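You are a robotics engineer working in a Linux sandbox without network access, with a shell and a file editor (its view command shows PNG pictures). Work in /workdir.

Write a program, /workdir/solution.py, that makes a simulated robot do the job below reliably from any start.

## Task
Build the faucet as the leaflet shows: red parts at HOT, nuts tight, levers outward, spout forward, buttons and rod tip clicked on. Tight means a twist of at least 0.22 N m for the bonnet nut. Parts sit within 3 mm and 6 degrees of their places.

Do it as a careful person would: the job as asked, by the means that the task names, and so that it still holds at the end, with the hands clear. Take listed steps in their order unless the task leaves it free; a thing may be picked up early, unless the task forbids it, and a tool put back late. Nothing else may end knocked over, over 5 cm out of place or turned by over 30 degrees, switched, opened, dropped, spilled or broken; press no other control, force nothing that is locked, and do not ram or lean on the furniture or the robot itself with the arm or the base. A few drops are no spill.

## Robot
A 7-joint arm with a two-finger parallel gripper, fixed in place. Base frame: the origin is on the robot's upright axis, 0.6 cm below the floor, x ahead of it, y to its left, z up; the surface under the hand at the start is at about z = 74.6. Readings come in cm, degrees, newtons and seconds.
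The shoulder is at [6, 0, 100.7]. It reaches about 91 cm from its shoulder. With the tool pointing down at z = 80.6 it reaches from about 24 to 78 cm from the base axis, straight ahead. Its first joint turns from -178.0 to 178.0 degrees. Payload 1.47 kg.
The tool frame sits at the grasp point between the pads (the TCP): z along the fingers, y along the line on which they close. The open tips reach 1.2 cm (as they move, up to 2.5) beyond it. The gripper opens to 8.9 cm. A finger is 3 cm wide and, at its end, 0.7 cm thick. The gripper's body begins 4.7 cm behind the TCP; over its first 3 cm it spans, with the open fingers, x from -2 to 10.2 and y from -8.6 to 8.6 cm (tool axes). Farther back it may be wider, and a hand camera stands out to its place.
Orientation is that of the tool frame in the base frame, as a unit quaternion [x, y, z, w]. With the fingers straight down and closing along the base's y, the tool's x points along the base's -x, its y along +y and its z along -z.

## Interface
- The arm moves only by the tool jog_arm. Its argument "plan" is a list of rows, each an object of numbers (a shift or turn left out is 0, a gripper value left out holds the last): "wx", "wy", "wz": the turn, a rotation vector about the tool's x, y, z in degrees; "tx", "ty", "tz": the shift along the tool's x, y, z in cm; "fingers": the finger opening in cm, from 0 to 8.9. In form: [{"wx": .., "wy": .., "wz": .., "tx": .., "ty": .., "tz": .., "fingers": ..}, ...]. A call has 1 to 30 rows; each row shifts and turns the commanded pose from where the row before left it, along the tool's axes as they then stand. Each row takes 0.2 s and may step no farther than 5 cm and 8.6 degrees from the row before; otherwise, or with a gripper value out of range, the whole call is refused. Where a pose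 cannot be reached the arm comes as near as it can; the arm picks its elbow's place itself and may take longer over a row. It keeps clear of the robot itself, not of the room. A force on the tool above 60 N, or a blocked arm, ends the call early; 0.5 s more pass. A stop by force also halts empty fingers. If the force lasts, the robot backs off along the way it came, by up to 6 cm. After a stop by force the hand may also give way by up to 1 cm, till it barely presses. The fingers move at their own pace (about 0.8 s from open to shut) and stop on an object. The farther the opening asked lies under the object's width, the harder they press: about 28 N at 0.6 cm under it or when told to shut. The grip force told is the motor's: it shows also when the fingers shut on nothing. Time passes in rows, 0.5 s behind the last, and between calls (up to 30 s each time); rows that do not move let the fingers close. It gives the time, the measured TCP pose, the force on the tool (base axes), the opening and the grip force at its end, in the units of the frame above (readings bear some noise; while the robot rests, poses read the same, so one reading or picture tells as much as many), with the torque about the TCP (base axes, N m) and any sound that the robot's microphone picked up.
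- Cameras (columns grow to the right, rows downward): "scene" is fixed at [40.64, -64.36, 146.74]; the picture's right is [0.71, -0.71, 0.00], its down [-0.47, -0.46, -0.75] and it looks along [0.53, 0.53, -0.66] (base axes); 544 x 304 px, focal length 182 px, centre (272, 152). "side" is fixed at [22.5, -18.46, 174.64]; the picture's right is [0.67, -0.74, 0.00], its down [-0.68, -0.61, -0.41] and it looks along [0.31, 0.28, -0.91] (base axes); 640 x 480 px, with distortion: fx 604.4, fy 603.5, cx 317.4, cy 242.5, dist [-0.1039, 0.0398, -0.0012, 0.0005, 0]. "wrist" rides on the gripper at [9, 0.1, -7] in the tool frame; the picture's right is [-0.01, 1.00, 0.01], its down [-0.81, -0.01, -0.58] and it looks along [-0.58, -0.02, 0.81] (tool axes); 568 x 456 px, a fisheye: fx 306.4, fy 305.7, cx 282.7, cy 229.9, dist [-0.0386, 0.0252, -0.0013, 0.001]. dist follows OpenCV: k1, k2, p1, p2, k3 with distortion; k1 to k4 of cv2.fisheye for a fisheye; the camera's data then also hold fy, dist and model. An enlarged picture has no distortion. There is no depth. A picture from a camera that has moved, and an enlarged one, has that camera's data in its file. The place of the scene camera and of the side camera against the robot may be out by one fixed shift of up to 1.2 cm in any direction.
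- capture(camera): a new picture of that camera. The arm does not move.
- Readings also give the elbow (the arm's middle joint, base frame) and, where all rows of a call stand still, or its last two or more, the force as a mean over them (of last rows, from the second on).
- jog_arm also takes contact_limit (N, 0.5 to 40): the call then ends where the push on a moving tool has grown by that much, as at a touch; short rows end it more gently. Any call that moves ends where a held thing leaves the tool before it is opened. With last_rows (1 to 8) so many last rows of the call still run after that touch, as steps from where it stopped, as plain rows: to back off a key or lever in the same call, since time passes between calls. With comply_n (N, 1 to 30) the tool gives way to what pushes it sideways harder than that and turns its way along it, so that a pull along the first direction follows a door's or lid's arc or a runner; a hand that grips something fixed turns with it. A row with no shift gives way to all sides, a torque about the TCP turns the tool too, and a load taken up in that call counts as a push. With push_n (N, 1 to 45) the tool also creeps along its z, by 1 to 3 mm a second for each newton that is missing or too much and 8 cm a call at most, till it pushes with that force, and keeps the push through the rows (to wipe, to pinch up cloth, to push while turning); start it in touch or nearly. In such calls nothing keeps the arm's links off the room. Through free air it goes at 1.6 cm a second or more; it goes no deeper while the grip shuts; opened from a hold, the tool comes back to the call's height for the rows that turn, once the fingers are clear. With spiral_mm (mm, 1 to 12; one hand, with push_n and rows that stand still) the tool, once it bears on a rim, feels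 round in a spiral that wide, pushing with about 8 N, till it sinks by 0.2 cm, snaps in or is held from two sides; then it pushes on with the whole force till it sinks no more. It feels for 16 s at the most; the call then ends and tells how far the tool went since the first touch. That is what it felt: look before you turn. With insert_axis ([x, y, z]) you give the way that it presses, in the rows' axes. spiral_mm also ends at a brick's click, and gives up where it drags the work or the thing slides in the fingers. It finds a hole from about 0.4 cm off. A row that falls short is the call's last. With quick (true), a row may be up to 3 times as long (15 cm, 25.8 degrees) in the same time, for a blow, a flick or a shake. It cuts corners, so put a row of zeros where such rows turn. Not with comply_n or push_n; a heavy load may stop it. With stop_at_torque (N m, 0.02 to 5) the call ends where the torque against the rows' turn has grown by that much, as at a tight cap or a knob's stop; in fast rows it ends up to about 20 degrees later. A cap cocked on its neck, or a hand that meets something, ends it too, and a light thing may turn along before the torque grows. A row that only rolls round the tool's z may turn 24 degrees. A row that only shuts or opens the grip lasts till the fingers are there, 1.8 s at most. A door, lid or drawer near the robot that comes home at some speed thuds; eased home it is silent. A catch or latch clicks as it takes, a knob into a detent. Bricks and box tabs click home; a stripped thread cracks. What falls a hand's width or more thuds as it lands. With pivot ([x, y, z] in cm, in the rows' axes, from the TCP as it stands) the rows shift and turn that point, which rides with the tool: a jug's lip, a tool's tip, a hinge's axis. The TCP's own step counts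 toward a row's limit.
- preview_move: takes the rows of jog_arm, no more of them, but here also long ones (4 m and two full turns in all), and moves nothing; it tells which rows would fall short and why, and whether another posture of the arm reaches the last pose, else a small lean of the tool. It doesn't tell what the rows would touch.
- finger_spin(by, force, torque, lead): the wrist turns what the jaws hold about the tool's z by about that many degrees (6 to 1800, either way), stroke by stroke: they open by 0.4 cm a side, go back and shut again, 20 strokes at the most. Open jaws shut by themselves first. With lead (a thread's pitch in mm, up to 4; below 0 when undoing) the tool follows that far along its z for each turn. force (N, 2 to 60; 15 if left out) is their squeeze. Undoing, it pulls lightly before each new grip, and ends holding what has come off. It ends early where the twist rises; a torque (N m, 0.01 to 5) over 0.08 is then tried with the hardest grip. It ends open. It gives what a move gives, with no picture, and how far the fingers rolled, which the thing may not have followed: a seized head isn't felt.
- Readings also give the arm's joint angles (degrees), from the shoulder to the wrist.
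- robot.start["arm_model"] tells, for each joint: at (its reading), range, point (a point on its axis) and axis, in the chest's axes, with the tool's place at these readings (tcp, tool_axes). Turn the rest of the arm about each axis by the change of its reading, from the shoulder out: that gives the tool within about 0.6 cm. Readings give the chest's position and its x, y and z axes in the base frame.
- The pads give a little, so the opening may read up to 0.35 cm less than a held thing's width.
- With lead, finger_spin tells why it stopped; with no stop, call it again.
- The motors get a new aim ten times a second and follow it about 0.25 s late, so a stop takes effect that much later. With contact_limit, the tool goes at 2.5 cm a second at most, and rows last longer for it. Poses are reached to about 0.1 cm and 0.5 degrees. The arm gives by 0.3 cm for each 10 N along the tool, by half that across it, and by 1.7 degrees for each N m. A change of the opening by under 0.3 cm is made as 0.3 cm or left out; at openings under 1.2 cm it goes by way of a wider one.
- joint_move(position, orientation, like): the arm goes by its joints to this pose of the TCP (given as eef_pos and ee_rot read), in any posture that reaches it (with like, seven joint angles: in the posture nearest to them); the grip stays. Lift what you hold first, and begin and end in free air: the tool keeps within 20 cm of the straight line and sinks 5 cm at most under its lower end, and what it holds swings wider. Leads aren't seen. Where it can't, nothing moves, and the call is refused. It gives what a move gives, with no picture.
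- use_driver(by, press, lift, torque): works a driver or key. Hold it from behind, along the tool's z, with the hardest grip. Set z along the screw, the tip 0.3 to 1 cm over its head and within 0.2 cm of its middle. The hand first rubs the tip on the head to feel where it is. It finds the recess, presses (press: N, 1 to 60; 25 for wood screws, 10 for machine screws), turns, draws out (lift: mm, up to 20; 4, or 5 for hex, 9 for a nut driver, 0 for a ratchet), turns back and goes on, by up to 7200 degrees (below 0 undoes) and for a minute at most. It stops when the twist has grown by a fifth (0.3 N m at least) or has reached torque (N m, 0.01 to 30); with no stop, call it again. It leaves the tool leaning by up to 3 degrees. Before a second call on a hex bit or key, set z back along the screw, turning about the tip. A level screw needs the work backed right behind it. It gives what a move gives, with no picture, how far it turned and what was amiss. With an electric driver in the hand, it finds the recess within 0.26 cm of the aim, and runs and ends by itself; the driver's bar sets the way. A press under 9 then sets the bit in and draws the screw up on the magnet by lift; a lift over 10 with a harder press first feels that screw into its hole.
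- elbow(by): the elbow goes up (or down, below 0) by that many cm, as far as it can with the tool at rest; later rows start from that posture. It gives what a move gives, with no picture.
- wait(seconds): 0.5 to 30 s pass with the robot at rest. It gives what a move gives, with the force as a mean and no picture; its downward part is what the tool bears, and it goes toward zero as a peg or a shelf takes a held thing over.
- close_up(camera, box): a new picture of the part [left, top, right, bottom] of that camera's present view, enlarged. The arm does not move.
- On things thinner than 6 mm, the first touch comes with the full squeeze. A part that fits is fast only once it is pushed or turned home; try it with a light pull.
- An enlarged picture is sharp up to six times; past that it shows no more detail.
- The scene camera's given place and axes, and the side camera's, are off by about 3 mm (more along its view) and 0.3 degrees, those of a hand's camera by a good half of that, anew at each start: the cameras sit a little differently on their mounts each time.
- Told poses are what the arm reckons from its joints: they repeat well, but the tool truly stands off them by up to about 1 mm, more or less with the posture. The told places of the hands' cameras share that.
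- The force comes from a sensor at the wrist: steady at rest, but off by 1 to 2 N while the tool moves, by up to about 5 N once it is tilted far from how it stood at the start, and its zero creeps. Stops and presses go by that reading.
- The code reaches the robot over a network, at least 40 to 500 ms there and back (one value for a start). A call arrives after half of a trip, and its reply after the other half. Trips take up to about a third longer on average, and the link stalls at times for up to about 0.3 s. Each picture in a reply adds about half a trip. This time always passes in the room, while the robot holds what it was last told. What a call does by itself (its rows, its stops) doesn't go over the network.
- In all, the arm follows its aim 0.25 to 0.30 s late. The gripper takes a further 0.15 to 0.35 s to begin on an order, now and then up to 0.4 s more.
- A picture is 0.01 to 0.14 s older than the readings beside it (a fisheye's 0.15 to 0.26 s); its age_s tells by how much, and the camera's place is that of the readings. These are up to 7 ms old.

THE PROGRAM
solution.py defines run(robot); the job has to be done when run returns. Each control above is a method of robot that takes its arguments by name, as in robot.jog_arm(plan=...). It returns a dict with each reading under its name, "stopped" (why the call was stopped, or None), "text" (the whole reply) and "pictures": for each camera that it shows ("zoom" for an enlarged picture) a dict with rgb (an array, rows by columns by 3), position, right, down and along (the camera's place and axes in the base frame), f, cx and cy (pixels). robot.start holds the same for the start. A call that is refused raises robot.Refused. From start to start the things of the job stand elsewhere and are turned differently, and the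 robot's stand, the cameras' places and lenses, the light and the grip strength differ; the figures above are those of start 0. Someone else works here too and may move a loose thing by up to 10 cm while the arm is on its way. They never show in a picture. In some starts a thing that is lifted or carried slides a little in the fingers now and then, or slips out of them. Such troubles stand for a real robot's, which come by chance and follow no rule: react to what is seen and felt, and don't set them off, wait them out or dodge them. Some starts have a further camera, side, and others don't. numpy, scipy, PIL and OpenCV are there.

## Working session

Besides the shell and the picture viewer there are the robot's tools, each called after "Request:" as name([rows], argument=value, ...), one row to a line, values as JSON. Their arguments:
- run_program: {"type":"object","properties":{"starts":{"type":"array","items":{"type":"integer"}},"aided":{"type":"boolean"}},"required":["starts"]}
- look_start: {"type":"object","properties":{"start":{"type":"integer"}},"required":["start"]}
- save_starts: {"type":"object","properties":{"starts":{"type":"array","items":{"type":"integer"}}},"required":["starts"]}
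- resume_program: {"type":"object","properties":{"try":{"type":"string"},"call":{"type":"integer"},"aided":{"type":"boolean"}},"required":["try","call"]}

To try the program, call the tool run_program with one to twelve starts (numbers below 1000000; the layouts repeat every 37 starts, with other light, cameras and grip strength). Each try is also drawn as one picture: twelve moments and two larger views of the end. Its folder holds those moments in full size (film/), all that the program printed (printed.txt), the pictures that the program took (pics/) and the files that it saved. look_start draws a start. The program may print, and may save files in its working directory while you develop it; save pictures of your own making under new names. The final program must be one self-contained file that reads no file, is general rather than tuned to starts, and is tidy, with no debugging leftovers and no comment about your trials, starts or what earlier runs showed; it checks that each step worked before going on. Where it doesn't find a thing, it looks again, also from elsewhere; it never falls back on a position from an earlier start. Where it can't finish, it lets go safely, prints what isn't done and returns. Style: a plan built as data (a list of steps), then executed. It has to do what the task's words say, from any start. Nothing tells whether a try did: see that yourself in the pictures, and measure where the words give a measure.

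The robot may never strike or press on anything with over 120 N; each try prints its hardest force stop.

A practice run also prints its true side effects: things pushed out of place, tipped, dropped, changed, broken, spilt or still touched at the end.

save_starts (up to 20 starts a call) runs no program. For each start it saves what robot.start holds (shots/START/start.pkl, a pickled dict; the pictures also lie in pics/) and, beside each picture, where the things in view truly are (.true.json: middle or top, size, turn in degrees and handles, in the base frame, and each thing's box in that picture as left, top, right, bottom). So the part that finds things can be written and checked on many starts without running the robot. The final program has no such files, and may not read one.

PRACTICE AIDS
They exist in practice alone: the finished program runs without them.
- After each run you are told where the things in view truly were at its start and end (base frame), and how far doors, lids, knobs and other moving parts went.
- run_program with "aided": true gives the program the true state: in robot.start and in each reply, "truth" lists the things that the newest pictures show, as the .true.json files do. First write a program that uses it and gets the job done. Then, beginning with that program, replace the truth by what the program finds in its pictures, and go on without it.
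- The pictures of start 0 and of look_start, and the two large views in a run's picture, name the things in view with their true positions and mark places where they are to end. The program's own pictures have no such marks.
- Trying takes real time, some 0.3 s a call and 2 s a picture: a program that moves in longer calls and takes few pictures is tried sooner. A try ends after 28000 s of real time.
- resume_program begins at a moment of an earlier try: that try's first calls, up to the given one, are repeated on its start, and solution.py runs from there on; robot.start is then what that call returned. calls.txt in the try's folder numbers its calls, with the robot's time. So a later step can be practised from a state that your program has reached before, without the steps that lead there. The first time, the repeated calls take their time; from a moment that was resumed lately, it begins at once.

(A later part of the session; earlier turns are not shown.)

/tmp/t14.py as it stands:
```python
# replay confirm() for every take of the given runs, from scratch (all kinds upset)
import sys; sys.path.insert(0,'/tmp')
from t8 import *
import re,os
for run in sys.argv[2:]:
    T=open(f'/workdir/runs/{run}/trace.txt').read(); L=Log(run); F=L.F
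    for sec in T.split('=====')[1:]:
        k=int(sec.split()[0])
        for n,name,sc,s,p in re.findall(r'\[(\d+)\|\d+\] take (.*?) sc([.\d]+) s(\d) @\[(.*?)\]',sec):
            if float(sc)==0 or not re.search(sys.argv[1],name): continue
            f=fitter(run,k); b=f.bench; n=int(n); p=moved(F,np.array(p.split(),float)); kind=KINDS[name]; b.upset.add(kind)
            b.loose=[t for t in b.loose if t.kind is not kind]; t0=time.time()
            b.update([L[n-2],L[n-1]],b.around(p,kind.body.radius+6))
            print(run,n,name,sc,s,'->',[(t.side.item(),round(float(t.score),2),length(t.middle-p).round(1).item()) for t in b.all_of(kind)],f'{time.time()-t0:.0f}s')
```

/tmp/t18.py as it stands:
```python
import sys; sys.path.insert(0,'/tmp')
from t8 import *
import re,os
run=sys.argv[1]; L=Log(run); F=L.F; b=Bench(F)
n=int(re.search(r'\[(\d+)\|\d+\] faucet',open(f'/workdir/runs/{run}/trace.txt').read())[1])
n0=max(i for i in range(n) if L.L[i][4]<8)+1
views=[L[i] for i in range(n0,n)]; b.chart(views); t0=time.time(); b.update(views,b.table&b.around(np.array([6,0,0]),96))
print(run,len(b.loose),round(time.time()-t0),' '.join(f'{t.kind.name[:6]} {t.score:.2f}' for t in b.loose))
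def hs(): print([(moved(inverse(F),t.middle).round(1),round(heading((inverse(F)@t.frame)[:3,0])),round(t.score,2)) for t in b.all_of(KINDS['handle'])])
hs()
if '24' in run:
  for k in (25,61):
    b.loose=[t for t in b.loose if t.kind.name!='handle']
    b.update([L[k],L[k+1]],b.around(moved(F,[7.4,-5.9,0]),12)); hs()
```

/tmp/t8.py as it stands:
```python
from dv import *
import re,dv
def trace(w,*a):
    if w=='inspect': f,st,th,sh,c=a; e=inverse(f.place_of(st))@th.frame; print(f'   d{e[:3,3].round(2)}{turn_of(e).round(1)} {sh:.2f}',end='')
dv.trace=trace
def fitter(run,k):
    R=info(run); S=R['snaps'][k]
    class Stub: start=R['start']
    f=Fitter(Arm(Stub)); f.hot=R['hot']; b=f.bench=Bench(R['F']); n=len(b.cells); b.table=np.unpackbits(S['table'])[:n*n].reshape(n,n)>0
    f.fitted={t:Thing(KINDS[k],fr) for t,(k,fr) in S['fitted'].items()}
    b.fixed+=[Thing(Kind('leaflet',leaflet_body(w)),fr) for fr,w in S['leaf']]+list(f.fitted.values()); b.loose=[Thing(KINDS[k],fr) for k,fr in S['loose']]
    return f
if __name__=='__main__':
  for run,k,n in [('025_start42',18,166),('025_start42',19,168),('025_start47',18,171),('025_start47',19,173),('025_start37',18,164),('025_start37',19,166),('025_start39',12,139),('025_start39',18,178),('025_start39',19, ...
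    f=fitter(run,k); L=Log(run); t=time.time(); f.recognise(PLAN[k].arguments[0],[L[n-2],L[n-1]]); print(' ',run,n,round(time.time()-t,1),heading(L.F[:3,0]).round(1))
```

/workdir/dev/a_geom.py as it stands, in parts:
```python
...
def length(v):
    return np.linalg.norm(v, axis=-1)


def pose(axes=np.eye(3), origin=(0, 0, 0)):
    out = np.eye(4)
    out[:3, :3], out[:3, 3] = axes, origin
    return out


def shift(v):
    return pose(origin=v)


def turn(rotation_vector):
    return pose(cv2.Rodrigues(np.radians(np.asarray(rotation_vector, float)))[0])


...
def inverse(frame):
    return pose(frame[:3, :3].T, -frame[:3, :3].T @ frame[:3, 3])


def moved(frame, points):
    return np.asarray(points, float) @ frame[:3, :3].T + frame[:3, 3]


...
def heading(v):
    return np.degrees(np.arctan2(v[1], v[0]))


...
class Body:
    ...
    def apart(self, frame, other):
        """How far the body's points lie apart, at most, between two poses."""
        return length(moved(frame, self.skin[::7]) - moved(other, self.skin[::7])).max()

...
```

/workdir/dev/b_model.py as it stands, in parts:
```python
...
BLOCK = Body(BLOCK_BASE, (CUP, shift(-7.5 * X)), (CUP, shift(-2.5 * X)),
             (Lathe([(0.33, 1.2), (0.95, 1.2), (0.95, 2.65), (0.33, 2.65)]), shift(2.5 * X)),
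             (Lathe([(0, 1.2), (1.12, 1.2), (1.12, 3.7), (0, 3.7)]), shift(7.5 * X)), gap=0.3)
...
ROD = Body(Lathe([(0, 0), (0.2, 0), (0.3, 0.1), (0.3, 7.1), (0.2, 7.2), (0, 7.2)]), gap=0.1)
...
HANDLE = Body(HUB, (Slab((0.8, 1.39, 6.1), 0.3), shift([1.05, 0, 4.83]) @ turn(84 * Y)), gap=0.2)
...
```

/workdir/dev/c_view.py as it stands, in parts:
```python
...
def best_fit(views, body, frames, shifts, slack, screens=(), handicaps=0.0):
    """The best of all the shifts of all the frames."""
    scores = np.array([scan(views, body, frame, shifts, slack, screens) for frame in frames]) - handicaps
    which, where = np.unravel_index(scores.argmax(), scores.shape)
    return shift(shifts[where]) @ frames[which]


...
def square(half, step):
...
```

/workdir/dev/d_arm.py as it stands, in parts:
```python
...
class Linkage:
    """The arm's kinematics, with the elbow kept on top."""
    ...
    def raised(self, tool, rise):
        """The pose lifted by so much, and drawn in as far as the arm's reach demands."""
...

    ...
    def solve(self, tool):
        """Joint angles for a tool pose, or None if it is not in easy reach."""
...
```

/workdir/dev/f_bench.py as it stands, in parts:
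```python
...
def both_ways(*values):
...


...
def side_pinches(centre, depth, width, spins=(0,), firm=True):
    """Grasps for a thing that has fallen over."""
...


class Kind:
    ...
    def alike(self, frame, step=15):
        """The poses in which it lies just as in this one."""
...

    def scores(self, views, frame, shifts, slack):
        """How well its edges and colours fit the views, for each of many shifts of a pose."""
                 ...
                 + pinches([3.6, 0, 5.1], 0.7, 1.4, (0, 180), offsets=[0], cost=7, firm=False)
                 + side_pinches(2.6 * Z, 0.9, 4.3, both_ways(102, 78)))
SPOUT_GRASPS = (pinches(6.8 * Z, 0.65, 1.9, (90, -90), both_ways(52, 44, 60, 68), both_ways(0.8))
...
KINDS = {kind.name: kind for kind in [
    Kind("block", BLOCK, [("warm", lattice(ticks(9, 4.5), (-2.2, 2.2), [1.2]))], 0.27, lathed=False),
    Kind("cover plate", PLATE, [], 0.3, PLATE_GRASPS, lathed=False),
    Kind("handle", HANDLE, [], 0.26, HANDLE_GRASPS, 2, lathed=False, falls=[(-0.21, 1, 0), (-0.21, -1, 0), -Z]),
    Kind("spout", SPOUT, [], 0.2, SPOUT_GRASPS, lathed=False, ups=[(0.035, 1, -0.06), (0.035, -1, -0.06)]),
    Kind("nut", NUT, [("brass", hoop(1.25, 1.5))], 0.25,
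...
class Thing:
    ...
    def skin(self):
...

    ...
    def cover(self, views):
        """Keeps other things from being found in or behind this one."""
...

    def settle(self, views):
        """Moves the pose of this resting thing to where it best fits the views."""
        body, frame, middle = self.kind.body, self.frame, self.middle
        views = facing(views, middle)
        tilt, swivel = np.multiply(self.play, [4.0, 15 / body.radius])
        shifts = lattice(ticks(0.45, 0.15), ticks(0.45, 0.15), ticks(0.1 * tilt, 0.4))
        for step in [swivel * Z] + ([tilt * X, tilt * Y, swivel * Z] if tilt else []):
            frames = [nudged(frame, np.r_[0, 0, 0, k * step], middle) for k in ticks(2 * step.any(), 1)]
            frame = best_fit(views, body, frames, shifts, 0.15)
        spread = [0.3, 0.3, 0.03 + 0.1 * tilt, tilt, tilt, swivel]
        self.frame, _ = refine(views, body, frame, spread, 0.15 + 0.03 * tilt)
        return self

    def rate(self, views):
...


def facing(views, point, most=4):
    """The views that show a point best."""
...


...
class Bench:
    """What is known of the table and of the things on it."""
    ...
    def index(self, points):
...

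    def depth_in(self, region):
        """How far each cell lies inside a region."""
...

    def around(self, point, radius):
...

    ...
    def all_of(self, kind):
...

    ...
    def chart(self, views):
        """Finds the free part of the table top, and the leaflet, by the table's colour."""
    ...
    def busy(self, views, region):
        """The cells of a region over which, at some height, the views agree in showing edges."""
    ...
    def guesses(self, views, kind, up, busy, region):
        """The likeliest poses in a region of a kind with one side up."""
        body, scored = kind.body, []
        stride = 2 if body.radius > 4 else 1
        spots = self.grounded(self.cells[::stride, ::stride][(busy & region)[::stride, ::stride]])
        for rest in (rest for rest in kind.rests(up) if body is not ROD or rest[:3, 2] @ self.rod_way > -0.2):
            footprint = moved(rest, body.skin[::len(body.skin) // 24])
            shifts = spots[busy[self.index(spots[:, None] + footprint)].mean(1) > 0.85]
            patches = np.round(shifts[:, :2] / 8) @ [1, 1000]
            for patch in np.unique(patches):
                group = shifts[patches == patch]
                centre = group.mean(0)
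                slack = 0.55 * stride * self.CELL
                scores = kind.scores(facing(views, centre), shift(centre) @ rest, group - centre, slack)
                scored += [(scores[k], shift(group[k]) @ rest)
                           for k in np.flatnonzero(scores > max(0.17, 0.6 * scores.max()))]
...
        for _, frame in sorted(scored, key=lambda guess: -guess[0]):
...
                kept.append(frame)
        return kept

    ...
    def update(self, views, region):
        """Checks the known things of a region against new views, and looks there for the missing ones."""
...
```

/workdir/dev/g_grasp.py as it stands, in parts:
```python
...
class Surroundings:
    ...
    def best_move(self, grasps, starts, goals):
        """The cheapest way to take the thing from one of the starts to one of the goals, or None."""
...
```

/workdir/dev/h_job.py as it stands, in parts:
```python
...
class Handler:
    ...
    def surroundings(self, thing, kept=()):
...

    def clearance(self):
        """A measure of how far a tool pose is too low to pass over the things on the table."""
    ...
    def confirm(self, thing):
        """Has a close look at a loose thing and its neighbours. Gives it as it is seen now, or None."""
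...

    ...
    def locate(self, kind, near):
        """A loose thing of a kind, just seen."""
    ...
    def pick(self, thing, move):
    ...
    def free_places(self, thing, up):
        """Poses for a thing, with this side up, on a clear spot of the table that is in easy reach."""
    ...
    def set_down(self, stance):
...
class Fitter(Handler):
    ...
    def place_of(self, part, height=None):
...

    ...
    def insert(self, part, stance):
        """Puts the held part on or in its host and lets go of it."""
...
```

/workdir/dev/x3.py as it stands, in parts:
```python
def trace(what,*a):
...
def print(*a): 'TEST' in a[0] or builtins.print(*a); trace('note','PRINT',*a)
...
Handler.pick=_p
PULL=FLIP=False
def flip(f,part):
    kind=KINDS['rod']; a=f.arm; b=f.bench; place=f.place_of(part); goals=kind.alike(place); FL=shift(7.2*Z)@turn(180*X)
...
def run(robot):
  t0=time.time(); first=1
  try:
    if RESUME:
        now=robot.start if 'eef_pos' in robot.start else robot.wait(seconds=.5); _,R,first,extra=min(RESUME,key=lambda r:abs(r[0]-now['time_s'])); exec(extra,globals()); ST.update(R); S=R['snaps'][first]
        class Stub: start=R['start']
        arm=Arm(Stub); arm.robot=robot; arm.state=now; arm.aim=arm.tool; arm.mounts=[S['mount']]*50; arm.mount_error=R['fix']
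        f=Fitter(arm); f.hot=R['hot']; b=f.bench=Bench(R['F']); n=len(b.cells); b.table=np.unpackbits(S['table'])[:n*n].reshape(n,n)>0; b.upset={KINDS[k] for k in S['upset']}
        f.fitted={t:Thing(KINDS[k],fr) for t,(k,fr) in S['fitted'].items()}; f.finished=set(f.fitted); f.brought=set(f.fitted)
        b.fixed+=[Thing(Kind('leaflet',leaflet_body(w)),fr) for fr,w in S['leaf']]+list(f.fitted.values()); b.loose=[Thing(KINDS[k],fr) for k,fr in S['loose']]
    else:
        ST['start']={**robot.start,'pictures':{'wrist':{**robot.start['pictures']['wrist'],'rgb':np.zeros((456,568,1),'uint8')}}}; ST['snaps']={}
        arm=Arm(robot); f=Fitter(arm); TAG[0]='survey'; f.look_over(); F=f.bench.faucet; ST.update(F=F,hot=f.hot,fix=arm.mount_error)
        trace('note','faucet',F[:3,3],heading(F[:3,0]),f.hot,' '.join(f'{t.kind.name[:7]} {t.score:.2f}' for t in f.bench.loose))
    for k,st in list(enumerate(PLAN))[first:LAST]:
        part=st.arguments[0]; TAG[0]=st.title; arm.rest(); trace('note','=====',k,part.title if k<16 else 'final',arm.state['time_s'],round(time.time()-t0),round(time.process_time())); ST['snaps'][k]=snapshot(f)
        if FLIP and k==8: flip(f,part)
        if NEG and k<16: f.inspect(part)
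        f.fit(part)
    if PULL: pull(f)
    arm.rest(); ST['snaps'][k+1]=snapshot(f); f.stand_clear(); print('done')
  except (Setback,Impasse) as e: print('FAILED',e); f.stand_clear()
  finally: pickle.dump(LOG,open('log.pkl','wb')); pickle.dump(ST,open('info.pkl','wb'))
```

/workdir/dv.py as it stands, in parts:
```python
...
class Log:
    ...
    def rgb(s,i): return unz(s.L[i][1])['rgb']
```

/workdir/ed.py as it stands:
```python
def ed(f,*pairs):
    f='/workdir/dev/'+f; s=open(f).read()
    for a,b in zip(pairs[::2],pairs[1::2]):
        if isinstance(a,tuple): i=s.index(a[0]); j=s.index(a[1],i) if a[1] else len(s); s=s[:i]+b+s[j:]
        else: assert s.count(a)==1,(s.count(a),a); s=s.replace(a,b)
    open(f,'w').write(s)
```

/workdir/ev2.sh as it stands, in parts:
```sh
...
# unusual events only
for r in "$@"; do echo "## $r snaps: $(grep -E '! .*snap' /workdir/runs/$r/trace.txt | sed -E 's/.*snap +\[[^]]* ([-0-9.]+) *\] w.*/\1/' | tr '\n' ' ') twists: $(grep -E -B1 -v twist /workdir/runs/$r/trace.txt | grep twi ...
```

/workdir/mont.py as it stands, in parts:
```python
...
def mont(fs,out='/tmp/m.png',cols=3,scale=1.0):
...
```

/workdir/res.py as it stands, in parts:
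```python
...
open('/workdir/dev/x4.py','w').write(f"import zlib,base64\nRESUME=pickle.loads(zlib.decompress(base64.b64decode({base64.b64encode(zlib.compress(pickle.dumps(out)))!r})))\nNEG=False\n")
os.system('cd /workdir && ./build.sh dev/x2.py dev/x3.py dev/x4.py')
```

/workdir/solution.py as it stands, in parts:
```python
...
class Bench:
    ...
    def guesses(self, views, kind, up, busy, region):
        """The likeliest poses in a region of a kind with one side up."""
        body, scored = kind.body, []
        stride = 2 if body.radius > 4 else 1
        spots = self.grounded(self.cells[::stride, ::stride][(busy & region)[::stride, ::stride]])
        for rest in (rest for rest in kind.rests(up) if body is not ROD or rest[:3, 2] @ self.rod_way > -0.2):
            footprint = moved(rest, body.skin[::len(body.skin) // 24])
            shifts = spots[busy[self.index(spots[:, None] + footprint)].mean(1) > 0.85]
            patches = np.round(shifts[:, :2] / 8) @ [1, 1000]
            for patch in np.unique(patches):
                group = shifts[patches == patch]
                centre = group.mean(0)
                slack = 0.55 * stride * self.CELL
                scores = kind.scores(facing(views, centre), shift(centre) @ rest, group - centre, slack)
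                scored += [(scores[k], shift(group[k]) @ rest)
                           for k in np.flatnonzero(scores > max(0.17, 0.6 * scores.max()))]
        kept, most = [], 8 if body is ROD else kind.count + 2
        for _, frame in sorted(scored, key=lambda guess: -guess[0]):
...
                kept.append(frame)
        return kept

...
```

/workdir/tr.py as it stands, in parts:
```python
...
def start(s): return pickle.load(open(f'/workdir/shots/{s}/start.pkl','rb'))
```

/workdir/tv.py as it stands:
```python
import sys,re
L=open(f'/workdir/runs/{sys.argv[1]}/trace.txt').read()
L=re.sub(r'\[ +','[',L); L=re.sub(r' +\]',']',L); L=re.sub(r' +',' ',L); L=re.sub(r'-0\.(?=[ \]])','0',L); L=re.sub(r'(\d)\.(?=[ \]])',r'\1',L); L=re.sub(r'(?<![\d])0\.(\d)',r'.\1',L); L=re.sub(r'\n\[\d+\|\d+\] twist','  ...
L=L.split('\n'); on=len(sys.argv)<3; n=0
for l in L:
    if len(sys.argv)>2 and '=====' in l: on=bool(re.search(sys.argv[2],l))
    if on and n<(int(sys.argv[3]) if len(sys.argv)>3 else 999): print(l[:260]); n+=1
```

```bash
cd /workdir && cat > /tmp/t19.py <<'E'
import sys; sys.path.insert(0,'/tmp')
from t8 import *
import re,os
run='041_start24'; L=Log(run); F=L.F; b=Bench(F)
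views=[L[i] for i in range(7,25)]; b.chart(views); kind=KINDS['handle']; p=moved(F,[9,-3,-3])
b.update([L[25],L[26]],b.around(p,12)); true=b.all_of(kind)[0]; b.loose=[t for t in b.loose if t.kind.body is BLOCK]; print(len(b.loose))
for t in b.fixed+b.loose: t.cover(views)
region=b.around(p,12); busy=b.busy(views,b.table&(b.depth_in(~region)<11))
print('true',true.rate(views),kind.scores(facing(views,true.middle),true.frame,np.zeros((1,3)),.44),busy[b.index(true.skin[::len(true.skin)//24])].mean())
for fr in b.guesses(views,kind,Z,busy,region):
    t=Thing(kind,fr); print(moved(inverse(F),fr[:3,3]).round(1),round(heading((inverse(F)@t.frame)[:3,0])),kind.scores(facing(views,t.middle),t.frame,np.zeros((1,3)),.44),t.settle(views).rate(views).round(2))
print(moved(inverse(F),true.frame[:3,3]))
E
./py /tmp/t19.py
```

```text
0
true 0.5097078104890606 [0.554] 1.0
[ 9.2 -4.2 -3. ] -139 [0.46] 0.37
[ 9.3 -4.4 -3. ] -155 [0.446] 0.38
[ 9.  -4.5 -3. ] 90 [0.449] 0.53
[ 9.4 -4.2 -3. ] 139 [0.444] 0.38
[ 9.  -4.2 -3. ] -122 [0.427] 0.39
[ 9.1 -4.5 -3. ] 107 [0.443] 0.39
[ 9.3 -4.4 -3. ] 123 [0.43] 0.38
[ 9.4 -4.  -3. ] 156 [0.431] 0.39
[ 9.205 -4.201 -2.991]
```

```bash
cd /workdir && python3 - <<'E'
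from ed import ed
ed('f_bench.py',
'''        kept, most = [], 8 if body in (ROD, HANDLE) else kind.count + 2
        for _, frame in sorted(scored, key=lambda guess: -guess[0]):
            if len(kept) < most and all(body.apart(frame, other) > 1.5 for other in kept):
''','''        kept, most = [], 8 if body is ROD else kind.count + 2
        for _, frame in sorted(scored, key=lambda guess: -guess[0]):
            gaps = (length((frame - other)[:3, 3]) if body is HANDLE else body.apart(frame, other) for other in kept)
            if len(kept) < most and all(gap > 1.5 for gap in gaps):
''',
'''            frame = best_fit(views, body, frames, shifts, 0.15)
''','''            frame = best_fit(views, body, frames, shifts, 0.15)
        if body is HANDLE and not tilt:
            frame = best_fit(views, body, [frame @ turn(yaw * Z) for yaw in range(0, 360, 4)], square(0.15, 0.15), 0.15)
''')
E
./py /tmp/t18.py 041_start24 & ./py /tmp/t14.py 'handle' 040_start13 040_start14 040_start15 040_start17; wait
```

```text
041_start24 16 58 block 0.53 cover  0.65 handle 0.53 handle 0.51 spout 0.43 nut 0.64 ring 0.63 nut 0.56 red bu 0.55 blue b 0.45 red ca 0.38 blue c 0.35 seat 0.61 seat 0.56 rod 0.56 rod ti 0.43
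[(array([ 9. , -1.7,  0.1]), 95, np.float64(0.53)), (array([ 5.3, 38.1,  0.2]), 12, np.float64(0.51))]
[(array([ 9. , -1.7,  0.2]), 95, np.float64(0.54))]
[(array([ 9. , -1.8,  0.1]), 95, np.float64(0.55))]
040_start13 83 handle 0.59 0 -> [(0, 0.59, 0.0), (1, 0.26, 12.6)] 8s
040_start13 91 handle 0.58 0 -> [(0, 0.58, 0.1)] 6s
040_start13 198 handle 0.54 0 -> [(0, 0.55, 0.1)] 4s
040_start13 203 handle 0.54 0 -> [(0, 0.54, 0.1)] 4s
040_start13 212 handle 0.50 2 -> [(2, 0.48, 0.2)] 4s
040_start13 217 handle 0.45 2 -> [(2, 0.45, 0.1)] 4s
040_start13 224 handle 0.45 2 -> [(2, 0.44, 0.0)] 5s
040_start13 231 handle 0.47 2 -> [(2, 0.47, 0.0)] 4s
040_start13 238 handle 0.48 2 -> [(2, 0.47, 0.1)] 5s
040_start13 247 handle 0.47 2 -> [(2, 0.47, 0.0)] 5s
040_start13 252 handle 0.45 2 -> [(2, 0.45, 0.0)] 5s
040_start13 259 handle 0.50 2 -> [(2, 0.49, 0.1)] 4s
040_start13 264 handle 0.50 2 -> [(2, 0.49, 0.5)] 4s
040_start13 269 handle 0.58 0 -> [(0, 0.58, 0.0)] 4s
040_start13 277 handle 0.56 0 -> [(0, 0.56, 0.1)] 4s
040_start13 282 handle 0.58 0 -> [(0, 0.57, 0.1)] 4s
040_start14 128 handle 0.56 0 -> [(0, 0.56, 0.1)] 5s
040_start14 136 handle 0.50 0 -> [(0, 0.5, 0.1)] 5s
040_start14 145 handle 0.46 2 -> [(2, 0.41, 0.3)] 5s
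040_start14 150 handle 0.46 2 -> [(2, 0.46, 0.0)] 5s
040_start14 155 handle 0.54 0 -> [(0, 0.54, 0.1)] 5s
040_start15 128 handle 0.55 0 -> [(0, 0.54, 0.1)] 5s
040_start15 136 handle 0.57 0 -> [(0, 0.57, 0.1)] 4s
040_start15 141 handle 0.56 0 -> [(0, 0.56, 0.0)] 4s
040_start15 147 handle 0.57 0 -> [(0, 0.57, 0.0)] 5s
040_start15 156 handle 0.44 2 -> [(2, 0.43, 0.1)] 6s
040_start15 158 handle 0.45 2 -> [(2, 0.45, 0.1)] 5s
040_start15 163 handle 0.46 2 -> [(2, 0.46, 0.1)] 5s
040_start15 168 handle 0.55 0 -> [(0, 0.55, 0.0)] 5s
040_start17 121 handle 0.57 0 -> [(0, 0.57, 0.1)] 6s
040_start17 129 handle 0.57 0 -> [(0, 0.57, 0.0)] 7s
040_start17 346 handle 0.55 0 -> [(0, 0.56, 0.0)] 4s
040_start17 353 handle 0.47 1 -> [(1, 0.45, 0.0)] 4s
040_start17 358 handle 0.56 0 -> [(0, 0.56, 0.1)] 5s
040_start17 366 handle 0.55 0 -> [(0, 0.54, 0.1)] 5s
```

```bash
cd /workdir && sed -i 's/Kind("handle", HANDLE, \[\], 0.26/Kind("handle", HANDLE, [], 0.3/' dev/f_bench.py; python3 tv.py 040_start13 'HOT handle' | grep -vE "sighted" | cut -c1-150 | head -40; python3 tv.py 040_start15 'COLD handle' | grep -E "take" | cut -c1-150
```

```text
[196|1445] ===== 12 HOT handle 1904.0 1817 124
[198|1454] take handle sc.54 s0 @[-4.9 52.3 .2] cost .8+.7+.7 lean15 to[-6 30 -3] []
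[201|1480] hold kept[0 -.01 .02][.1 .2 .5] .76 slid[0 -.01 .02][.1 .2 .5] .76
[203|1496] take handle sc.54 s0 @[-3.3 30.5 .1] cost .8+.7+.9 lean15 to[0 5 2] []
[205|1516] ! jog_arm stopped in row 5: the held thing left the tool; the commande thud [.3 -.2 1.9] w 2.72 before [.3 -.1 1.2] [-.05 .04 -.02] at [0 1
[205|1516] PRINT HOT handle: the part slipped out of the fingers
[210|1542] inspect d[.38 -.01 .93][-.1 -.1 161.8] .12 col1.00
[210|1542] inspect d[-.4 .38 2.94][-19.2 -11.6 166.4] .22 col1.00
[212|1550] take handle sc.50 s2 @[-8.4 24.4 -1.5] cost 5.0+.3+.4 lean90 to[-4 38 -1] []
[215|1575] hold kept[-.01 -.01 .03][.3 -.3 0] .56 slid[-.01 -.01 .03][.3 -.3 0] .56
[217|1594] take handle sc.45 s2 @[-3.3 42.1 -1.4] cost 6.5+2.9+4.7 lean60 to[-8 26 -3] []
[220|1626] hold kept[-.02 0 -.03][0 -.3 -.1] .71 slid[-.02 0 -.03][0 -.3 -.1] .71
[224|1650] take handle sc.45 s2 @[-6.2 16.8 -1.5] cost 6.5+3.0+4.6 lean60 to[-6 36 -3] []
[227|1678] hold kept[.04 -.01 -.05][-.7 -.2 .6] .69 slid[.04 -.01 -.05][-.7 -.2 .6] .70
[231|1704] take handle sc.47 s2 @[-2.8 45.7 -1.3] cost 6.5+3.6+6.0 lean60 to[-7 27 -3] []
[234|1738] hold kept[-.02 -.01 .01][.3 -.1 .1] .67 slid[-.02 -.01 .01][.3 -.1 .1] .67
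[238|1765] take handle sc.48 s2 @[-1.7 37.3 -1.4] cost 6.5+3.4+4.7 lean60 to[-9 25 -3] []
[240|1782] ! joint_move the held thing left the tool; the commanded pose is now the [0 -.7 3.2] w .37 before [.4 -.7 2] [.02 0 -.01] at [-5 33 3]
[240|1782] PRINT HOT handle: the part slipped out of the fingers
[245|1807] inspect d[-.04 .47 1.37][0 0 164.2] .11 col1.00
[245|1807] inspect d[-.58 .38 1.37][-13.2 -4.2 163.7] .15 col1.00
[247|1816] take handle sc.47 s2 @[.1 34.2 -1.1] cost 5.0+1.0+.2 lean90 to[-13 22 -1] []
[250|1839] hold kept[.01 -.01 .05][1 .1 0] .68 slid[.01 -.01 .05][1 .1 0] .68
[252|1856] take handle sc.45 s2 @[-8.8 21.4 -1.5] cost 6.5+3.3+4.7 lean60 to[-6 40 -3] []
[255|1897] hold kept[-.02 .03 -.02][-1 -.3 0] .72 slid[-.03 .03 -.02][-1 -.3 0] .72
[259|1925] take handle sc.50 s2 @[3.9 43.1 -1.1] cost 5.0+.9+.2 lean90 to[-9 28 -1] []
[262|1953] hold kept[-.01 -.01 .04][.5 .1 0] .71 slid[-.01 -.01 .04][.5 .1 0] .71
[264|1972] take handle sc.50 s2 @[-5.9 26 -1.9] cost 7.2+3.2+5.1 lean60 to[-6 46 -3] []
[267|2010] hold kept[.02 -.03 .02][-.1 0 .4] .51 slid[.03 -.03 .02][-.1 0 .4] .51
[269|2030] take handle sc.58 s0 @[-5.5 43.4 .1] cost .8+1.1+.9 lean15 to[0 5 2] []
[272|2061] hold kept[.15 0 -.07][0 .6 .6] .65 slid[.16 0 -.08][.1 .6 .6] .65
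[273|2063] host nut d[0 -.1 0] .58
[273|2083] sunk left .01 at[.07 5.03 1.91] F[0 -1 16]
[275|2097] inspect d[.01 -.04 .03][-.1 .3 -.1] .67 col1.00
[136|1069] take handle sc.57 s0 @[-3 41.9 .2] cost .0+.4+.4 lean0 to[-8 26 -3] []
[141|1112] take handle sc.56 s0 @[-5.6 26.8 .2] cost .8+.8+.8 lean15 to[0 -5 2] []
[147|1145] take handle sc.57 s0 @[2.4 22.8 .1] cost .8+.7+.8 lean15 to[0 -5 2] []
[156|1196] take handle sc.44 s2 @[1.6 12.6 -1.4] cost 1.3+1.3+.2 lean90 to[-5 16 -1] []
[158|1221] take handle sc.45 s2 @[-.7 16 -1.4] cost 5.8+2.2+.1 lean75 to[-5 32 -1] []
[163|1260] take handle sc.46 s2 @[-2.9 35.1 -1.4] cost 6.5+2.8+4.7 lean60 to[-11 22 -3] []
[168|1320] take handle sc.55 s0 @[-8.4 21.7 .2] cost .8+.8+.8 lean15 to[0 -5 2] []
```

```bash
cd /workdir && ./py - <<'E'
from dv import *
L=Log('040_start13'); M=Log('040_start15')
mont([cv2.resize(x,(380,380)) for x in [L.rgb(i) for i in (218,219,226,233,254,265,266)]+[M.rgb(165)]],cols=4,scale=1)
E
sed -n '1625,1642p' runs/040_start13/calls.txt | cut -c1-80 | tr '\n' ';'
```

```text
1625 2160.8 s jog_arm;1626 2161.0 s close_up;1627 2163.0 s jog_arm;1628 2163.9 s jog_arm;1629 2164.8 s jog_arm;1630 2165.8 s jog_arm;1631 2166.7 s jog_arm;1632 2168.2 s jog_arm;1633 2169.9 s jog_arm;1634 2171.6 s jog_arm;1635 2173.9 s joint_move;1636 2176.2 s joint_move;1637 2177.4 s jog_arm;1638 2177.5 s close_up;1639 2178.6 s jog_arm;1640 2180.7 s joint_move;1641 2182.6 s jog_arm;1642 2182.8 s close_up;
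```

View /tmp/m.png

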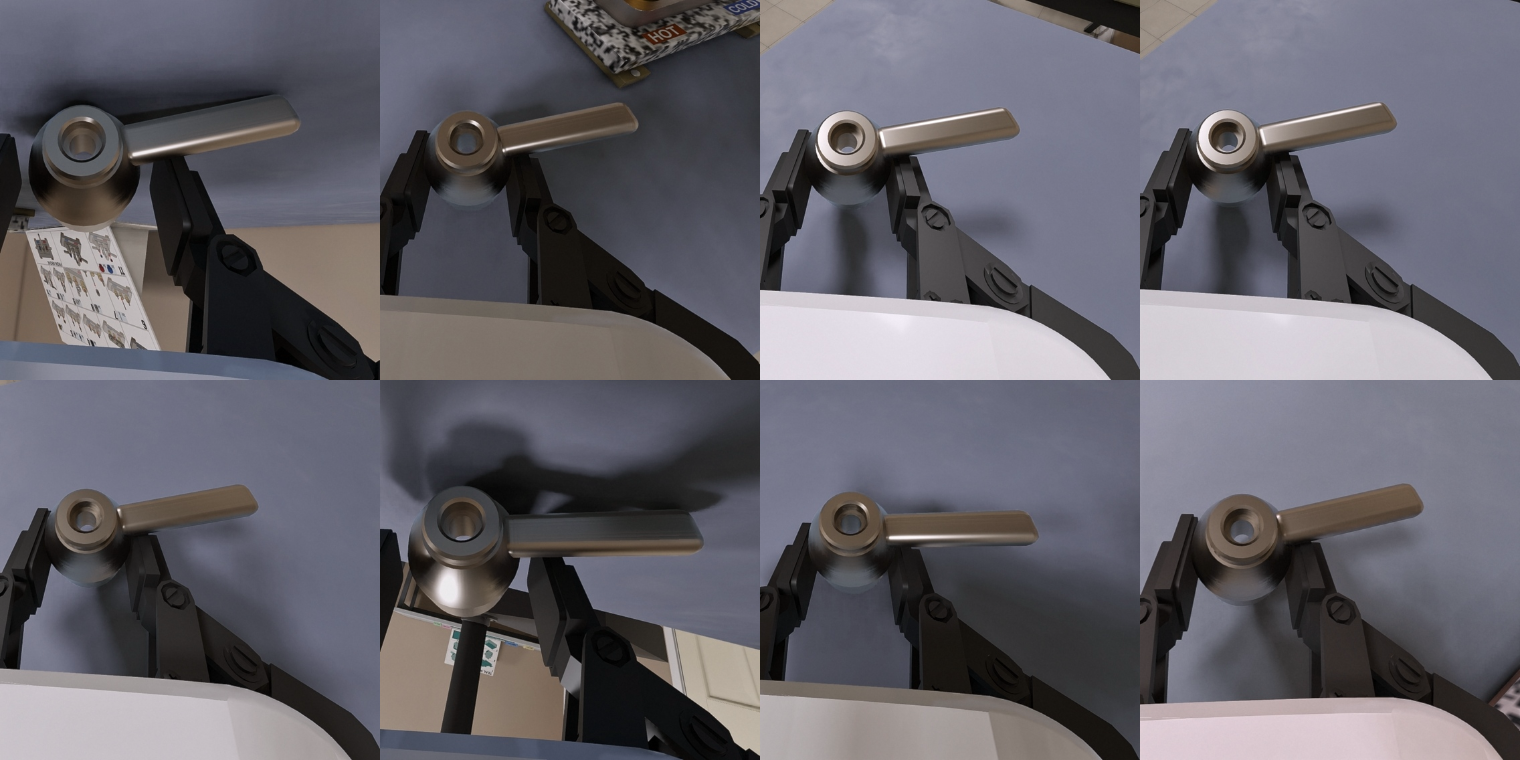

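```bash
cd /workdir && python3 - <<'E'
from ed import ed
ed('f_bench.py','side_pinches(2.6 * Z, 0.9, 4.3, both_ways(102, 78))','side_pinches(2.15 * Z, 0.9, 4.3, both_ways(102, 78))')
s=open('dev/x3.py').read()
s=s.replace("PULL=FLIP=False\n","""PULL=FLIP=False; LAY=None
def lay(f,part):
    kind=KINDS[part.kind]; th=f.locate(kind,f.place_of(part)[:3,3]); up=kind.sides[LAY]
    for _ in range(2):
        m=f.surroundings(th).best_move(kind.grasps,kind.alike(th.frame),[shift(.7*Z)@p for p in f.free_places(th,up)])
        if m: break
        on=[p for p in f.free_places(th,Z) if f.surroundings(th).best_move(kind.grasps,[p],[shift(.7*Z)@p for p in f.free_places(th,up)])]
        m=f.surroundings(th).best_move(kind.grasps,kind.alike(th.frame),on); f.pick(th,m); f.set_down(m.goal); th=f.confirm(th)
    trace('take',th,m,[]); f.pick(th,m); f.set_down(m.goal); trace('note','LAID')
""").replace("        if FLIP and k==8","        if LAY: lay(f,part)\n        if FLIP and k==8")
open('dev/x3.py','w').write(s)
E
./py res.py '041_start19:13::LAST=14;LAY=1' '041_start20:13::LAST=14;LAY=2'
```

```text
041_start19 ['1025', '1680.0', 's', 'jog_arm']
041_start20 ['1059', '1463.7', 's', 'jog_arm']
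```

Request:
resume_program(try="041_start19", call=1025)

```text
start 19: the program ran to its end; ended at 1776 s after 56 calls; force stops 0; side effects: none; picture: runs/042_start19/film.png
truly, at the start (base frame, cm): cover plate middle [33.7, 31.5, 74.7], turned 130.0 degrees; valve seat middle [51.8, 13.8, 74.5], turned 36.0 degrees; hot cartridge middle [46.8, 22.4, 76.2], turned 30.0 degrees; faucet handle middle [34.4, 59.6, 76.9], turned -107.0 degrees; valve seat middle [19.9, 35.0, 74.5], turned -35.0 degrees; cold cartridge middle [49.4, 44.3, 76.2], turned 68.0 degrees; faucet handle middle [18.9, 56.5, 76.9], turned -133.0 degrees; spout ring middle [53.5, 46.5, 74.2], turned 134.0 degrees; spout middle [77.5, 10.5, 75.1], turned 63.0 degrees; lift rod middle [67.2, 16.2, 78.6], turned 2.0 degrees; bonnet nut middle [23.9, 44.4, 74.6], turned 140.0 degrees; hot index button middle [39.9, 15.8, 74.6], turned -28.0 degrees; bonnet nut middle [36.1, 20.2, 74.6], turned 135.0 degrees; cold index button middle [18.5, 44.8, 74.6], turned -165.0 degrees; lift rod tip middle [32.1, 42.7, 74.7], turned -3.0 degrees
truly, at the end (base frame, cm): cover plate middle [44.5, 37.9, 77.7], turned -46.0 degrees; valve seat middle [47.6, 33.8, 78.7], turned 67.0 degrees; hot cartridge middle [40.5, 41.1, 81.8], turned 43.0 degrees; faucet handle middle [38.8, 42.9, 81.8], turned 132.0 degrees; valve seat middle [40.6, 41.1, 78.7], turned -61.0 degrees; cold cartridge middle [47.7, 33.8, 81.8], turned 67.0 degrees; faucet handle middle [7.0, 70.4, 76.9], turned 90.0 degrees; spout ring middle [44.1, 37.4, 79.0], turned 133.0 degrees; spout middle [41.2, 34.6, 85.6], turned -46.0 degrees; lift rod middle [45.9, 39.3, 80.4], turned 31.0 degrees; bonnet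 nut middle [40.5, 41.1, 81.0], turned 87.0 degrees; hot index button middle [39.9, 15.8, 74.6], turned -28.0 degrees; bonnet nut middle [47.6, 33.8, 81.0], turned 179.0 degrees; cold index button middle [18.5, 44.8, 74.6], turned -165.0 degrees; lift rod tip middle [45.9, 39.3, 83.9], turned -109.0 degrees
FAILED the arm was stopped (stopped in row 8: the arm was blocked (arm near the robot's body); the commanded pose is now the measured one)
```

Request:
resume_program(try="041_start20", call=1059)

```text
start 20: the program ran to its end; ended at 1797 s after 240 calls; force stops 0; side effects: none; picture: runs/043_start20/film.png
truly, at the start (base frame, cm): cover plate middle [61.9, 13.8, 74.4], turned -114.0 degrees; valve seat middle [55.3, 38.1, 74.2], turned 10.0 degrees; hot cartridge middle [37.7, 3.1, 75.9], turned 48.0 degrees; faucet handle middle [46.0, 38.5, 76.7], turned -19.0 degrees; valve seat middle [37.3, 9.6, 74.2], turned -11.0 degrees; cold cartridge middle [62.9, -17.4, 75.9], turned -136.0 degrees; faucet handle middle [32.5, 39.2, 76.7], turned 139.0 degrees; spout ring middle [60.1, -6.4, 74.0], turned -63.0 degrees; spout middle [46.2, -30.3, 74.8], turned 65.0 degrees; lift rod middle [41.9, -21.2, 78.3], turned 49.0 degrees; bonnet nut middle [29.3, 14.9, 74.3], turned 140.0 degrees; hot index button middle [36.3, -20.0, 74.3], turned -94.0 degrees; bonnet nut middle [35.2, 30.9, 74.3], turned -143.0 degrees; cold index button middle [30.7, -2.0, 74.3], turned -97.0 degrees; lift rod tip middle [31.3, -10.9, 74.4], turned 128.0 degrees
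truly, at the end (base frame, cm): cover plate middle [45.4, 7.9, 77.4], turned -86.0 degrees; valve seat middle [45.1, 2.8, 78.4], turned -29.0 degrees; hot cartridge middle [44.3, 13.0, 81.6], turned 67.0 degrees; faucet handle middle [44.1, 15.5, 81.5], turned 95.0 degrees; valve seat middle [44.3, 12.9, 78.4], turned 6.0 degrees; cold cartridge middle [45.1, 2.8, 81.6], turned -117.0 degrees; faucet handle middle [45.3, 0.2, 81.6], turned -86.0 degrees; spout ring middle [44.7, 7.8, 78.8], turned -61.0 degrees; spout middle [40.7, 7.6, 85.3], turned -86.0 degrees; lift rod middle [47.3, 8.1, 80.1], turned 83.0 degrees; bonnet nut middle [44.3, 13.0, 80.7], turned 143.0 degrees; hot index button middle [36.3, -20.0, 74.3], turned -94.0 degrees; bonnet nut middle [45.1, 2.8, 80.7], turned 103.0 degrees; cold index button middle [30.7, -2.0, 74.3], turned -97.0 degrees; lift rod tip middle [47.3, 8.1, 83.7], turned -167.0 degrees; parts block middle [44.4, -19.5, 75.4], turned -80.0 degrees
done
```

```bash
cd /workdir && for r in $(ls runs | tail -2); do python3 tv.py $r | grep -vE "sighted" | cut -c1-140 | head -24; done
```

```text
[0|1] ===== 13 COLD handle 1681.4 1 2
[5|33] hold kept[.01 0 .02][.1 .3 .3] .73 slid[.01 0 .02][.1 .3 .3] .73
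[7|50] take handle sc.58 s0 @[-3.7 49.3 .2] cost 6.5+4.8+1.1 lean60 to[-3 32 0] []
[7|53] joint_move was refused: it found no way there; nothing moved
[7|54] ! jog_arm stopped in row 8: the arm was blocked (arm near the robot's [-1.5 -1.3 .2] w 5.88 before [-.1 -1.2 .3] [0 .01 .03] at [-10 
[7|54] PRINT FAILED the arm was stopped (stopped in row 8: the arm was blocked (arm near the robot's body); the commanded pose is now the me

[0|1] ===== 13 COLD handle 1470.2 1 2
[5|33] hold kept[-.02 0 .02][0 -.2 0] .72 slid[-.02 0 .02][0 -.2 0] .72
[7|49] take handle sc.56 s0 @[10.8 29 .2] cost 6.5+5.0+1.1 lean60 to[-6 40 0] []
[10|82] hold kept[-.02 -.01 .04][0 .1 .1] .76 slid[-.02 -.01 .04][0 .1 .1] .76
[10|93] LAID
[12|104] take handle sc.48 s2 @[-2.3 38.5 -1.5] cost 6.5+2.1+5.0 lean60 to[14 26 -3] []
[15|136] hold kept[.04 -.03 .05][.2 .5 .6] .75 slid[.04 -.03 .05][.2 .5 .6] .75
[17|154] take handle sc.56 s0 @[15.9 26.8 .2] cost .8+.7+.8 lean15 to[0 -5 2] []
[20|200] hold kept[-.02 0 .03][.1 0 0] .68 slid[-.02 0 .03][.1 0 0] .68
[21|202] host nut d[0 .02 0] .63
[21|222] sunk left .00 at[.07 -5.04 1.9] F[-5 1 19]
[23|237] inspect d[-.02 .01 .03][.1 .6 -.5] .66 col1.00
[23|240] PRINT done
```

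```bash
cd /workdir && grep blocked runs/042_start19/trace.txt | head -1; grep -c "joint_move was refused" runs/0{39,40,41}_*/trace.txt | tr '\n' ' ' | sed 's/runs\///g; s/\/trace.txt//g'; ./py - <<'E'
import sys; sys.path.insert(0,'/tmp')
from t8 import *
f=fitter('042_start19',13); L=Log('042_start19'); b=f.bench; F=b.faucet; kind=KINDS['handle']
b.loose=[t for t in b.loose if t.kind is not kind]; b.update([L[5],L[6]],b.around(moved(F,[-3.7,49.3,0]),12)); th=b.all_of(kind)[0]
m=f.surroundings(th).best_move(kind.grasps,kind.alike(th.frame),[shift(.7*Z)@p for p in f.free_places(th,kind.sides[1])])
tool=m.start.frame@m.grasp.frame@shift(-4.5*Z); lk=f.arm.linkage; print(tool, lk.solve(tool), lk.solve(lk.raised(tool,f.clearance()(tool))), lk.solve(L[6].tool), moved(tool,lk.WRIST)); print(lk.limits.T)
import glob
fs=sorted(glob.glob('/workdir/runs/042_start19/film/*')); print(fs[-3:]); mont([cv2.imread(x)[...,::-1] for x in fs[-3:-1]],cols=2,scale=1)
E
```

```text
[7|54]   ! jog_arm stopped in row 8: the arm was blocked (arm near the robot's   [-1.5 -1.3  0.2] w 5.88 before [-0.1 -1.2  0.3] [-0.    0.01  0.03] at [-10.  50.   9.]
039_start77:3 039_start79:0 039_start80:0 039_start81:0 039_start82:0 039_start83:0 039_start84:0 040_start12:0 040_start13:0 040_start14:4 040_start15:0 040_start16:0 040_start17:2 040_start18:6 041_start19:0 041_start20:2 041_start21:0 041_start22:0 041_start23:0 041_start24:4 041_start54:1 [[ 0.489  0.207  0.847  1.962]
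 [ 0.103 -0.978  0.179 66.696]
 [ 0.866  0.    -0.5   78.897]
 [ 0.     0.     0.     1.   ]] [110.733  63.16    0.     63.329 -60.665  79.019 125.975] [110.94   56.773   0.     65.796 -59.962  81.106 122.601] [82.565 23.16   0.    95.529 -0.497 44.406  1.   ] [-18.966  62.273  91.247]
[[-167. -108. -167.    5. -167.    6. -157.]
 [ 167.  110.  167.  173.  167.  170.  157.]]
['/workdir/runs/042_start19/film/09_1223s.png', '/workdir/runs/042_start19/film/10_1504s.png', '/workdir/runs/042_start19/film/11_1776s.png']
```

View /tmp/m.png

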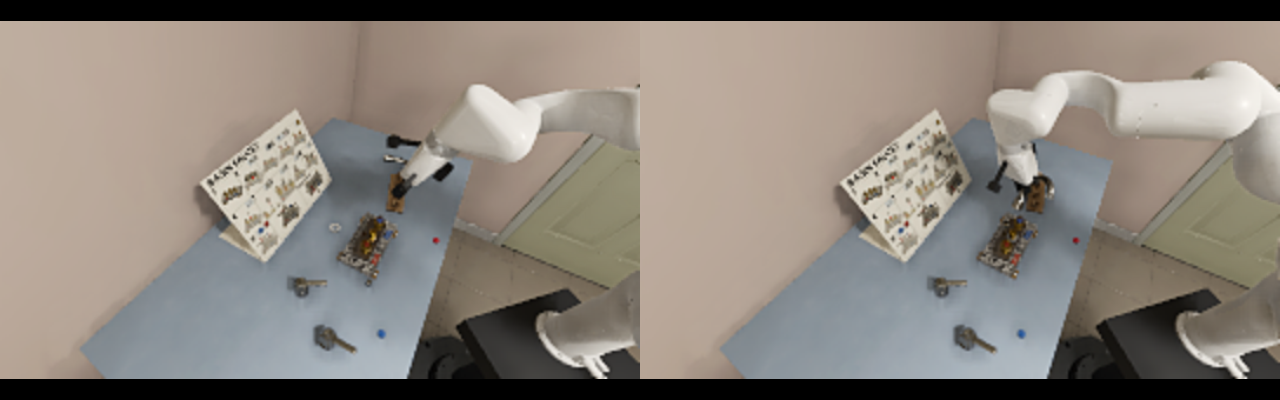

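```bash
cd /workdir && ./py - <<'E'
import sys; sys.path.insert(0,'/tmp')
from t8 import *
import re,os
np.set_printoptions(precision=0)
for run in sorted(os.listdir('/workdir/runs')):
    if run<'025' or not os.path.exists(f'/workdir/runs/{run}/log.pkl'): continue
    T=open(f'/workdir/runs/{run}/trace.txt').read(); M=sorted(set(re.findall(r'\[(\d+)\|\d+\] joint_move was refused: (.{20})',T)))
    if not M: continue
    L=Log(run); lk=Linkage(L.I['start'])
    for n,why in M:
        n=int(n); print(run,n,why,'BLK' if re.search(rf'\[{n}\|.*near the',T) else '',*[lk.solve(pose(L.L[i][3],L.L[i][2])) for i in (n-1,n) if i<len(L.L)])
E
```

```text
027_start74 10 it found no way ther  [-50. -28.   0. 134.  -0.  58.   1.] [-40. -43.   0. 142.  -0.  65.   1.]
027_start74 144 it found no way ther  [  8. -47.   0. 160.  -0.  60.   2.] [-27. -47.   0. 160.  -0.  60.   1.]
027_start77 10 it found no way ther  [-63. -16.   0. 126.  -0.  53.  -0.] [-50. -49.   0. 149.   0.  64.  -0.]
027_start77 34 it found no way ther  [-11. -43.   0. 161.  -0.  55.   0.] [-44. -43.   0. 161.  -0.  55.   0.]
027_start77 48 it found no way ther  [-22. -45.   0. 167.   0.  41.  -0.] [-50. -45.   0. 167.   0.  41.  -0.]
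030_start77 101 it found no way ther  [  2. -44.   0. 168.  -0.  39.   0.] [-27. -45.   0. 168.   0.  39.  -0.]
030_start77 106 it found no way ther  [  5. -49.   0. 164.  -0.  48.   0.] [-24. -49.   0. 164.   0.  48.  -1.]
030_start77 11 it found no way ther  [-61. -21.   0. 131.  -0.  53.   0.] [-46. -55.   0. 152.  -0.  67.   0.]
030_start77 113 it found no way ther  [-61. -21.   0. 131.  -0.  53.   0.] [-47. -55.   0. 151.  -0.  67.   0.]
030_start77 165 it found no way ther  [-21. -34.   0. 141.   0.  57.  -1.] [-33. -47.   0. 143.  -0.  77.   0.]
030_start77 187 it found no way ther  [ -1. -49.   0. 164.   0.  48.  -0.] [-30. -49.   0. 164.  -0.  48.   0.]
030_start77 189 it found no way ther  [  5. -49.   0. 164.  -0.  48.   0.] [-24. -49.   0. 164.   0.  48.  -0.]
030_start77 191 it found no way ther  [ -8. -42.   0. 162.  -0.  53.  -0.] [-41. -42.   0. 162.   0.  53.  -0.]
030_start77 196 it found no way ther  [  6. -49.   0. 164.   0.  48.  -0.] [-23. -50.   0. 164.  -0.  48.   0.]
030_start77 199 it found no way ther  [  2. -45.   0. 168.  -0.  40.  -0.] [-27. -45.   0. 168.   0.  40.  -0.]
030_start77 204 it found no way ther  [  5. -49.   0. 164.  -0.  48.   0.] [-24. -50.   0. 164.   0.  48.  -0.]
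030_start77 211 it found no way ther  [-61. -21.   0. 130.  -0.  54.   0.] [-46. -55.   0. 152.  -0.  66.   0.]
030_start77 254 it found no way ther  [-51. -20.   0. 147.   0.  37.  -0.] [-40. -51.   0. 166.  -0.  48.   0.]
030_start77 263 it found no way ther  [-21. -34.   0. 141.   0.  57.   0.] [-33. -47.   0. 143.  -0.  77.   0.]
030_start77 61 it found no way ther  [-21. -34.   0. 141.   0.  57.  -0.] [-33. -47.   0. 143.  -0.  77.   0.]
030_start77 89 it found no way ther  [  2. -48.   0. 163.  -0.  48.   0.] [-27. -48.   0. 163.   0.  48.  -0.]
030_start77 91 it found no way ther  [  5. -49.   0. 164.  -0.  48.   0.] [-24. -49.   0. 164.  -0.  48.  -0.]
030_start77 93 it found no way ther  [ -8. -42.   0. 162.   0.  53.   0.] [-41. -42.   0. 162.   0.  53.  -0.]
030_start77 98 it found no way ther  [  6. -49.   0. 164.  -0.  48.   0.] [-23. -49.   0. 164.  -0.  48.  -0.]
033_start77 11 it found no way ther  [-62. -21.   0. 131.  -0.  53.   0.] [-46. -55.   0. 151.  -0.  67.   0.]
037_start74 129 it found no way ther  [-54. -18.   0. 126.  -0.  56.   1.] [-38. -49.   0. 146.  -0.  66.   1.]
037_start74 169 it found no way ther  [ -6. -47.   0. 167.  -1.  43.   2.] [-34. -47.   0. 167.  -1.  43.   2.]
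037_start74 54 it found no way ther  [-48. -33.   0. 137.  -0.  59.   1.] [-26. -62.   0. 151.  -1.  74.   2.]
039_start77 10 it found no way ther  [-63. -16.   0. 126.  -0.  53.   0.] [-50. -50.   0. 149.  -0.  64.   1.]
039_start77 34 it found no way ther  [-11. -43.   0. 161.  -0.  55.   0.] [-44. -43.   0. 161.  -0.  55.   0.]
039_start77 41 it found no way ther  [-22. -45.   0. 167.   0.  40.  -0.] [-50. -44.   0. 167.   0.  41.  -0.]
040_start14 10 it found no way ther  [-53. -17.   0. 125.  -0.  55.   0.] [-37. -48.   0. 146.  -0.  64.   1.]
040_start14 162 it found no way ther  [-12. -65.   0. 173.  -0.  55.   0.] [-45. -65.   0. 173.  -0.  55.   0.]
040_start14 166 it found no way ther  [-12. -43.   0. 160.  -0.  57.   1.] [-45. -44.   0. 160.   0.  56.   0.]
040_start14 34 it found no way ther  [ -4. -43.   0. 164.  -0.  43.   0.] [-31. -43.   0. 164.   0.  43.   0.]
040_start17 0 it found no way ther  [ 46. -21.   0. 138.   0.  46.  -0.] [114. -35.   0. 137.  -0.  61.  -0.]
040_start17 185 it found no way ther  [ 84.  -3.   0. 132.  -0.  34.   0.] [118.  54.   0.  77. -49.  89. 135.]
040_start18 0 it found no way ther  [ -4. -39.   0. 152.  -0.  50.   0.] [ -9. -33.   0. 136.  -0.  60.   0.]
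040_start18 10 it found no way ther  [-53. -29.   0. 137.   0.  55.   0.] [-34. -62.   0. 154.   0.  70.   0.]
040_start18 41 it found no way ther  [-20. -46.   0. 163.   0.  56.   0.] [-55. -45.   0. 163.   0.  56.   0.]
040_start18 56 it found no way ther  [ -5. -57.   0. 170.  -0.  50.   0.] [-36. -57.   0. 170.  -0.  50.   0.]
041_start20 10 it found no way ther  [-55. -24.   0. 133.  -0.  54.   0.] [-39. -57.   0. 152.  -0.  68.   1.]
041_start20 92 it found no way ther  [ -5. -49.   0. 164.  -0.  59.   0.] [-41. -50.   0. 164.  -0.  58.   0.]
041_start24 10 it found no way ther  [-56. -28.   0. 135.  -0.  56.   0.] [-46. -44.   0. 143.  -0.  63.   0.]
041_start24 171 it found no way ther  [-60. -18.   0. 126.  -0.  55.   0.] [-44. -50.   0. 148.  -0.  65.  -0.]
041_start24 193 it found no way ther  [-12. -47.   0. 168.   0.  42.  -1.] [-41. -47.   0. 168.   0.  42.  -1.]
041_start54 62 it found no way ther  [ 88.   3.   0. 126.  -0.  35.   0.] [121.  66.   0.  56. -48.  97. 141.]
042_start19 7 it found no way ther BLK [83. 23.  0. 96. -0. 44.  1.]
```

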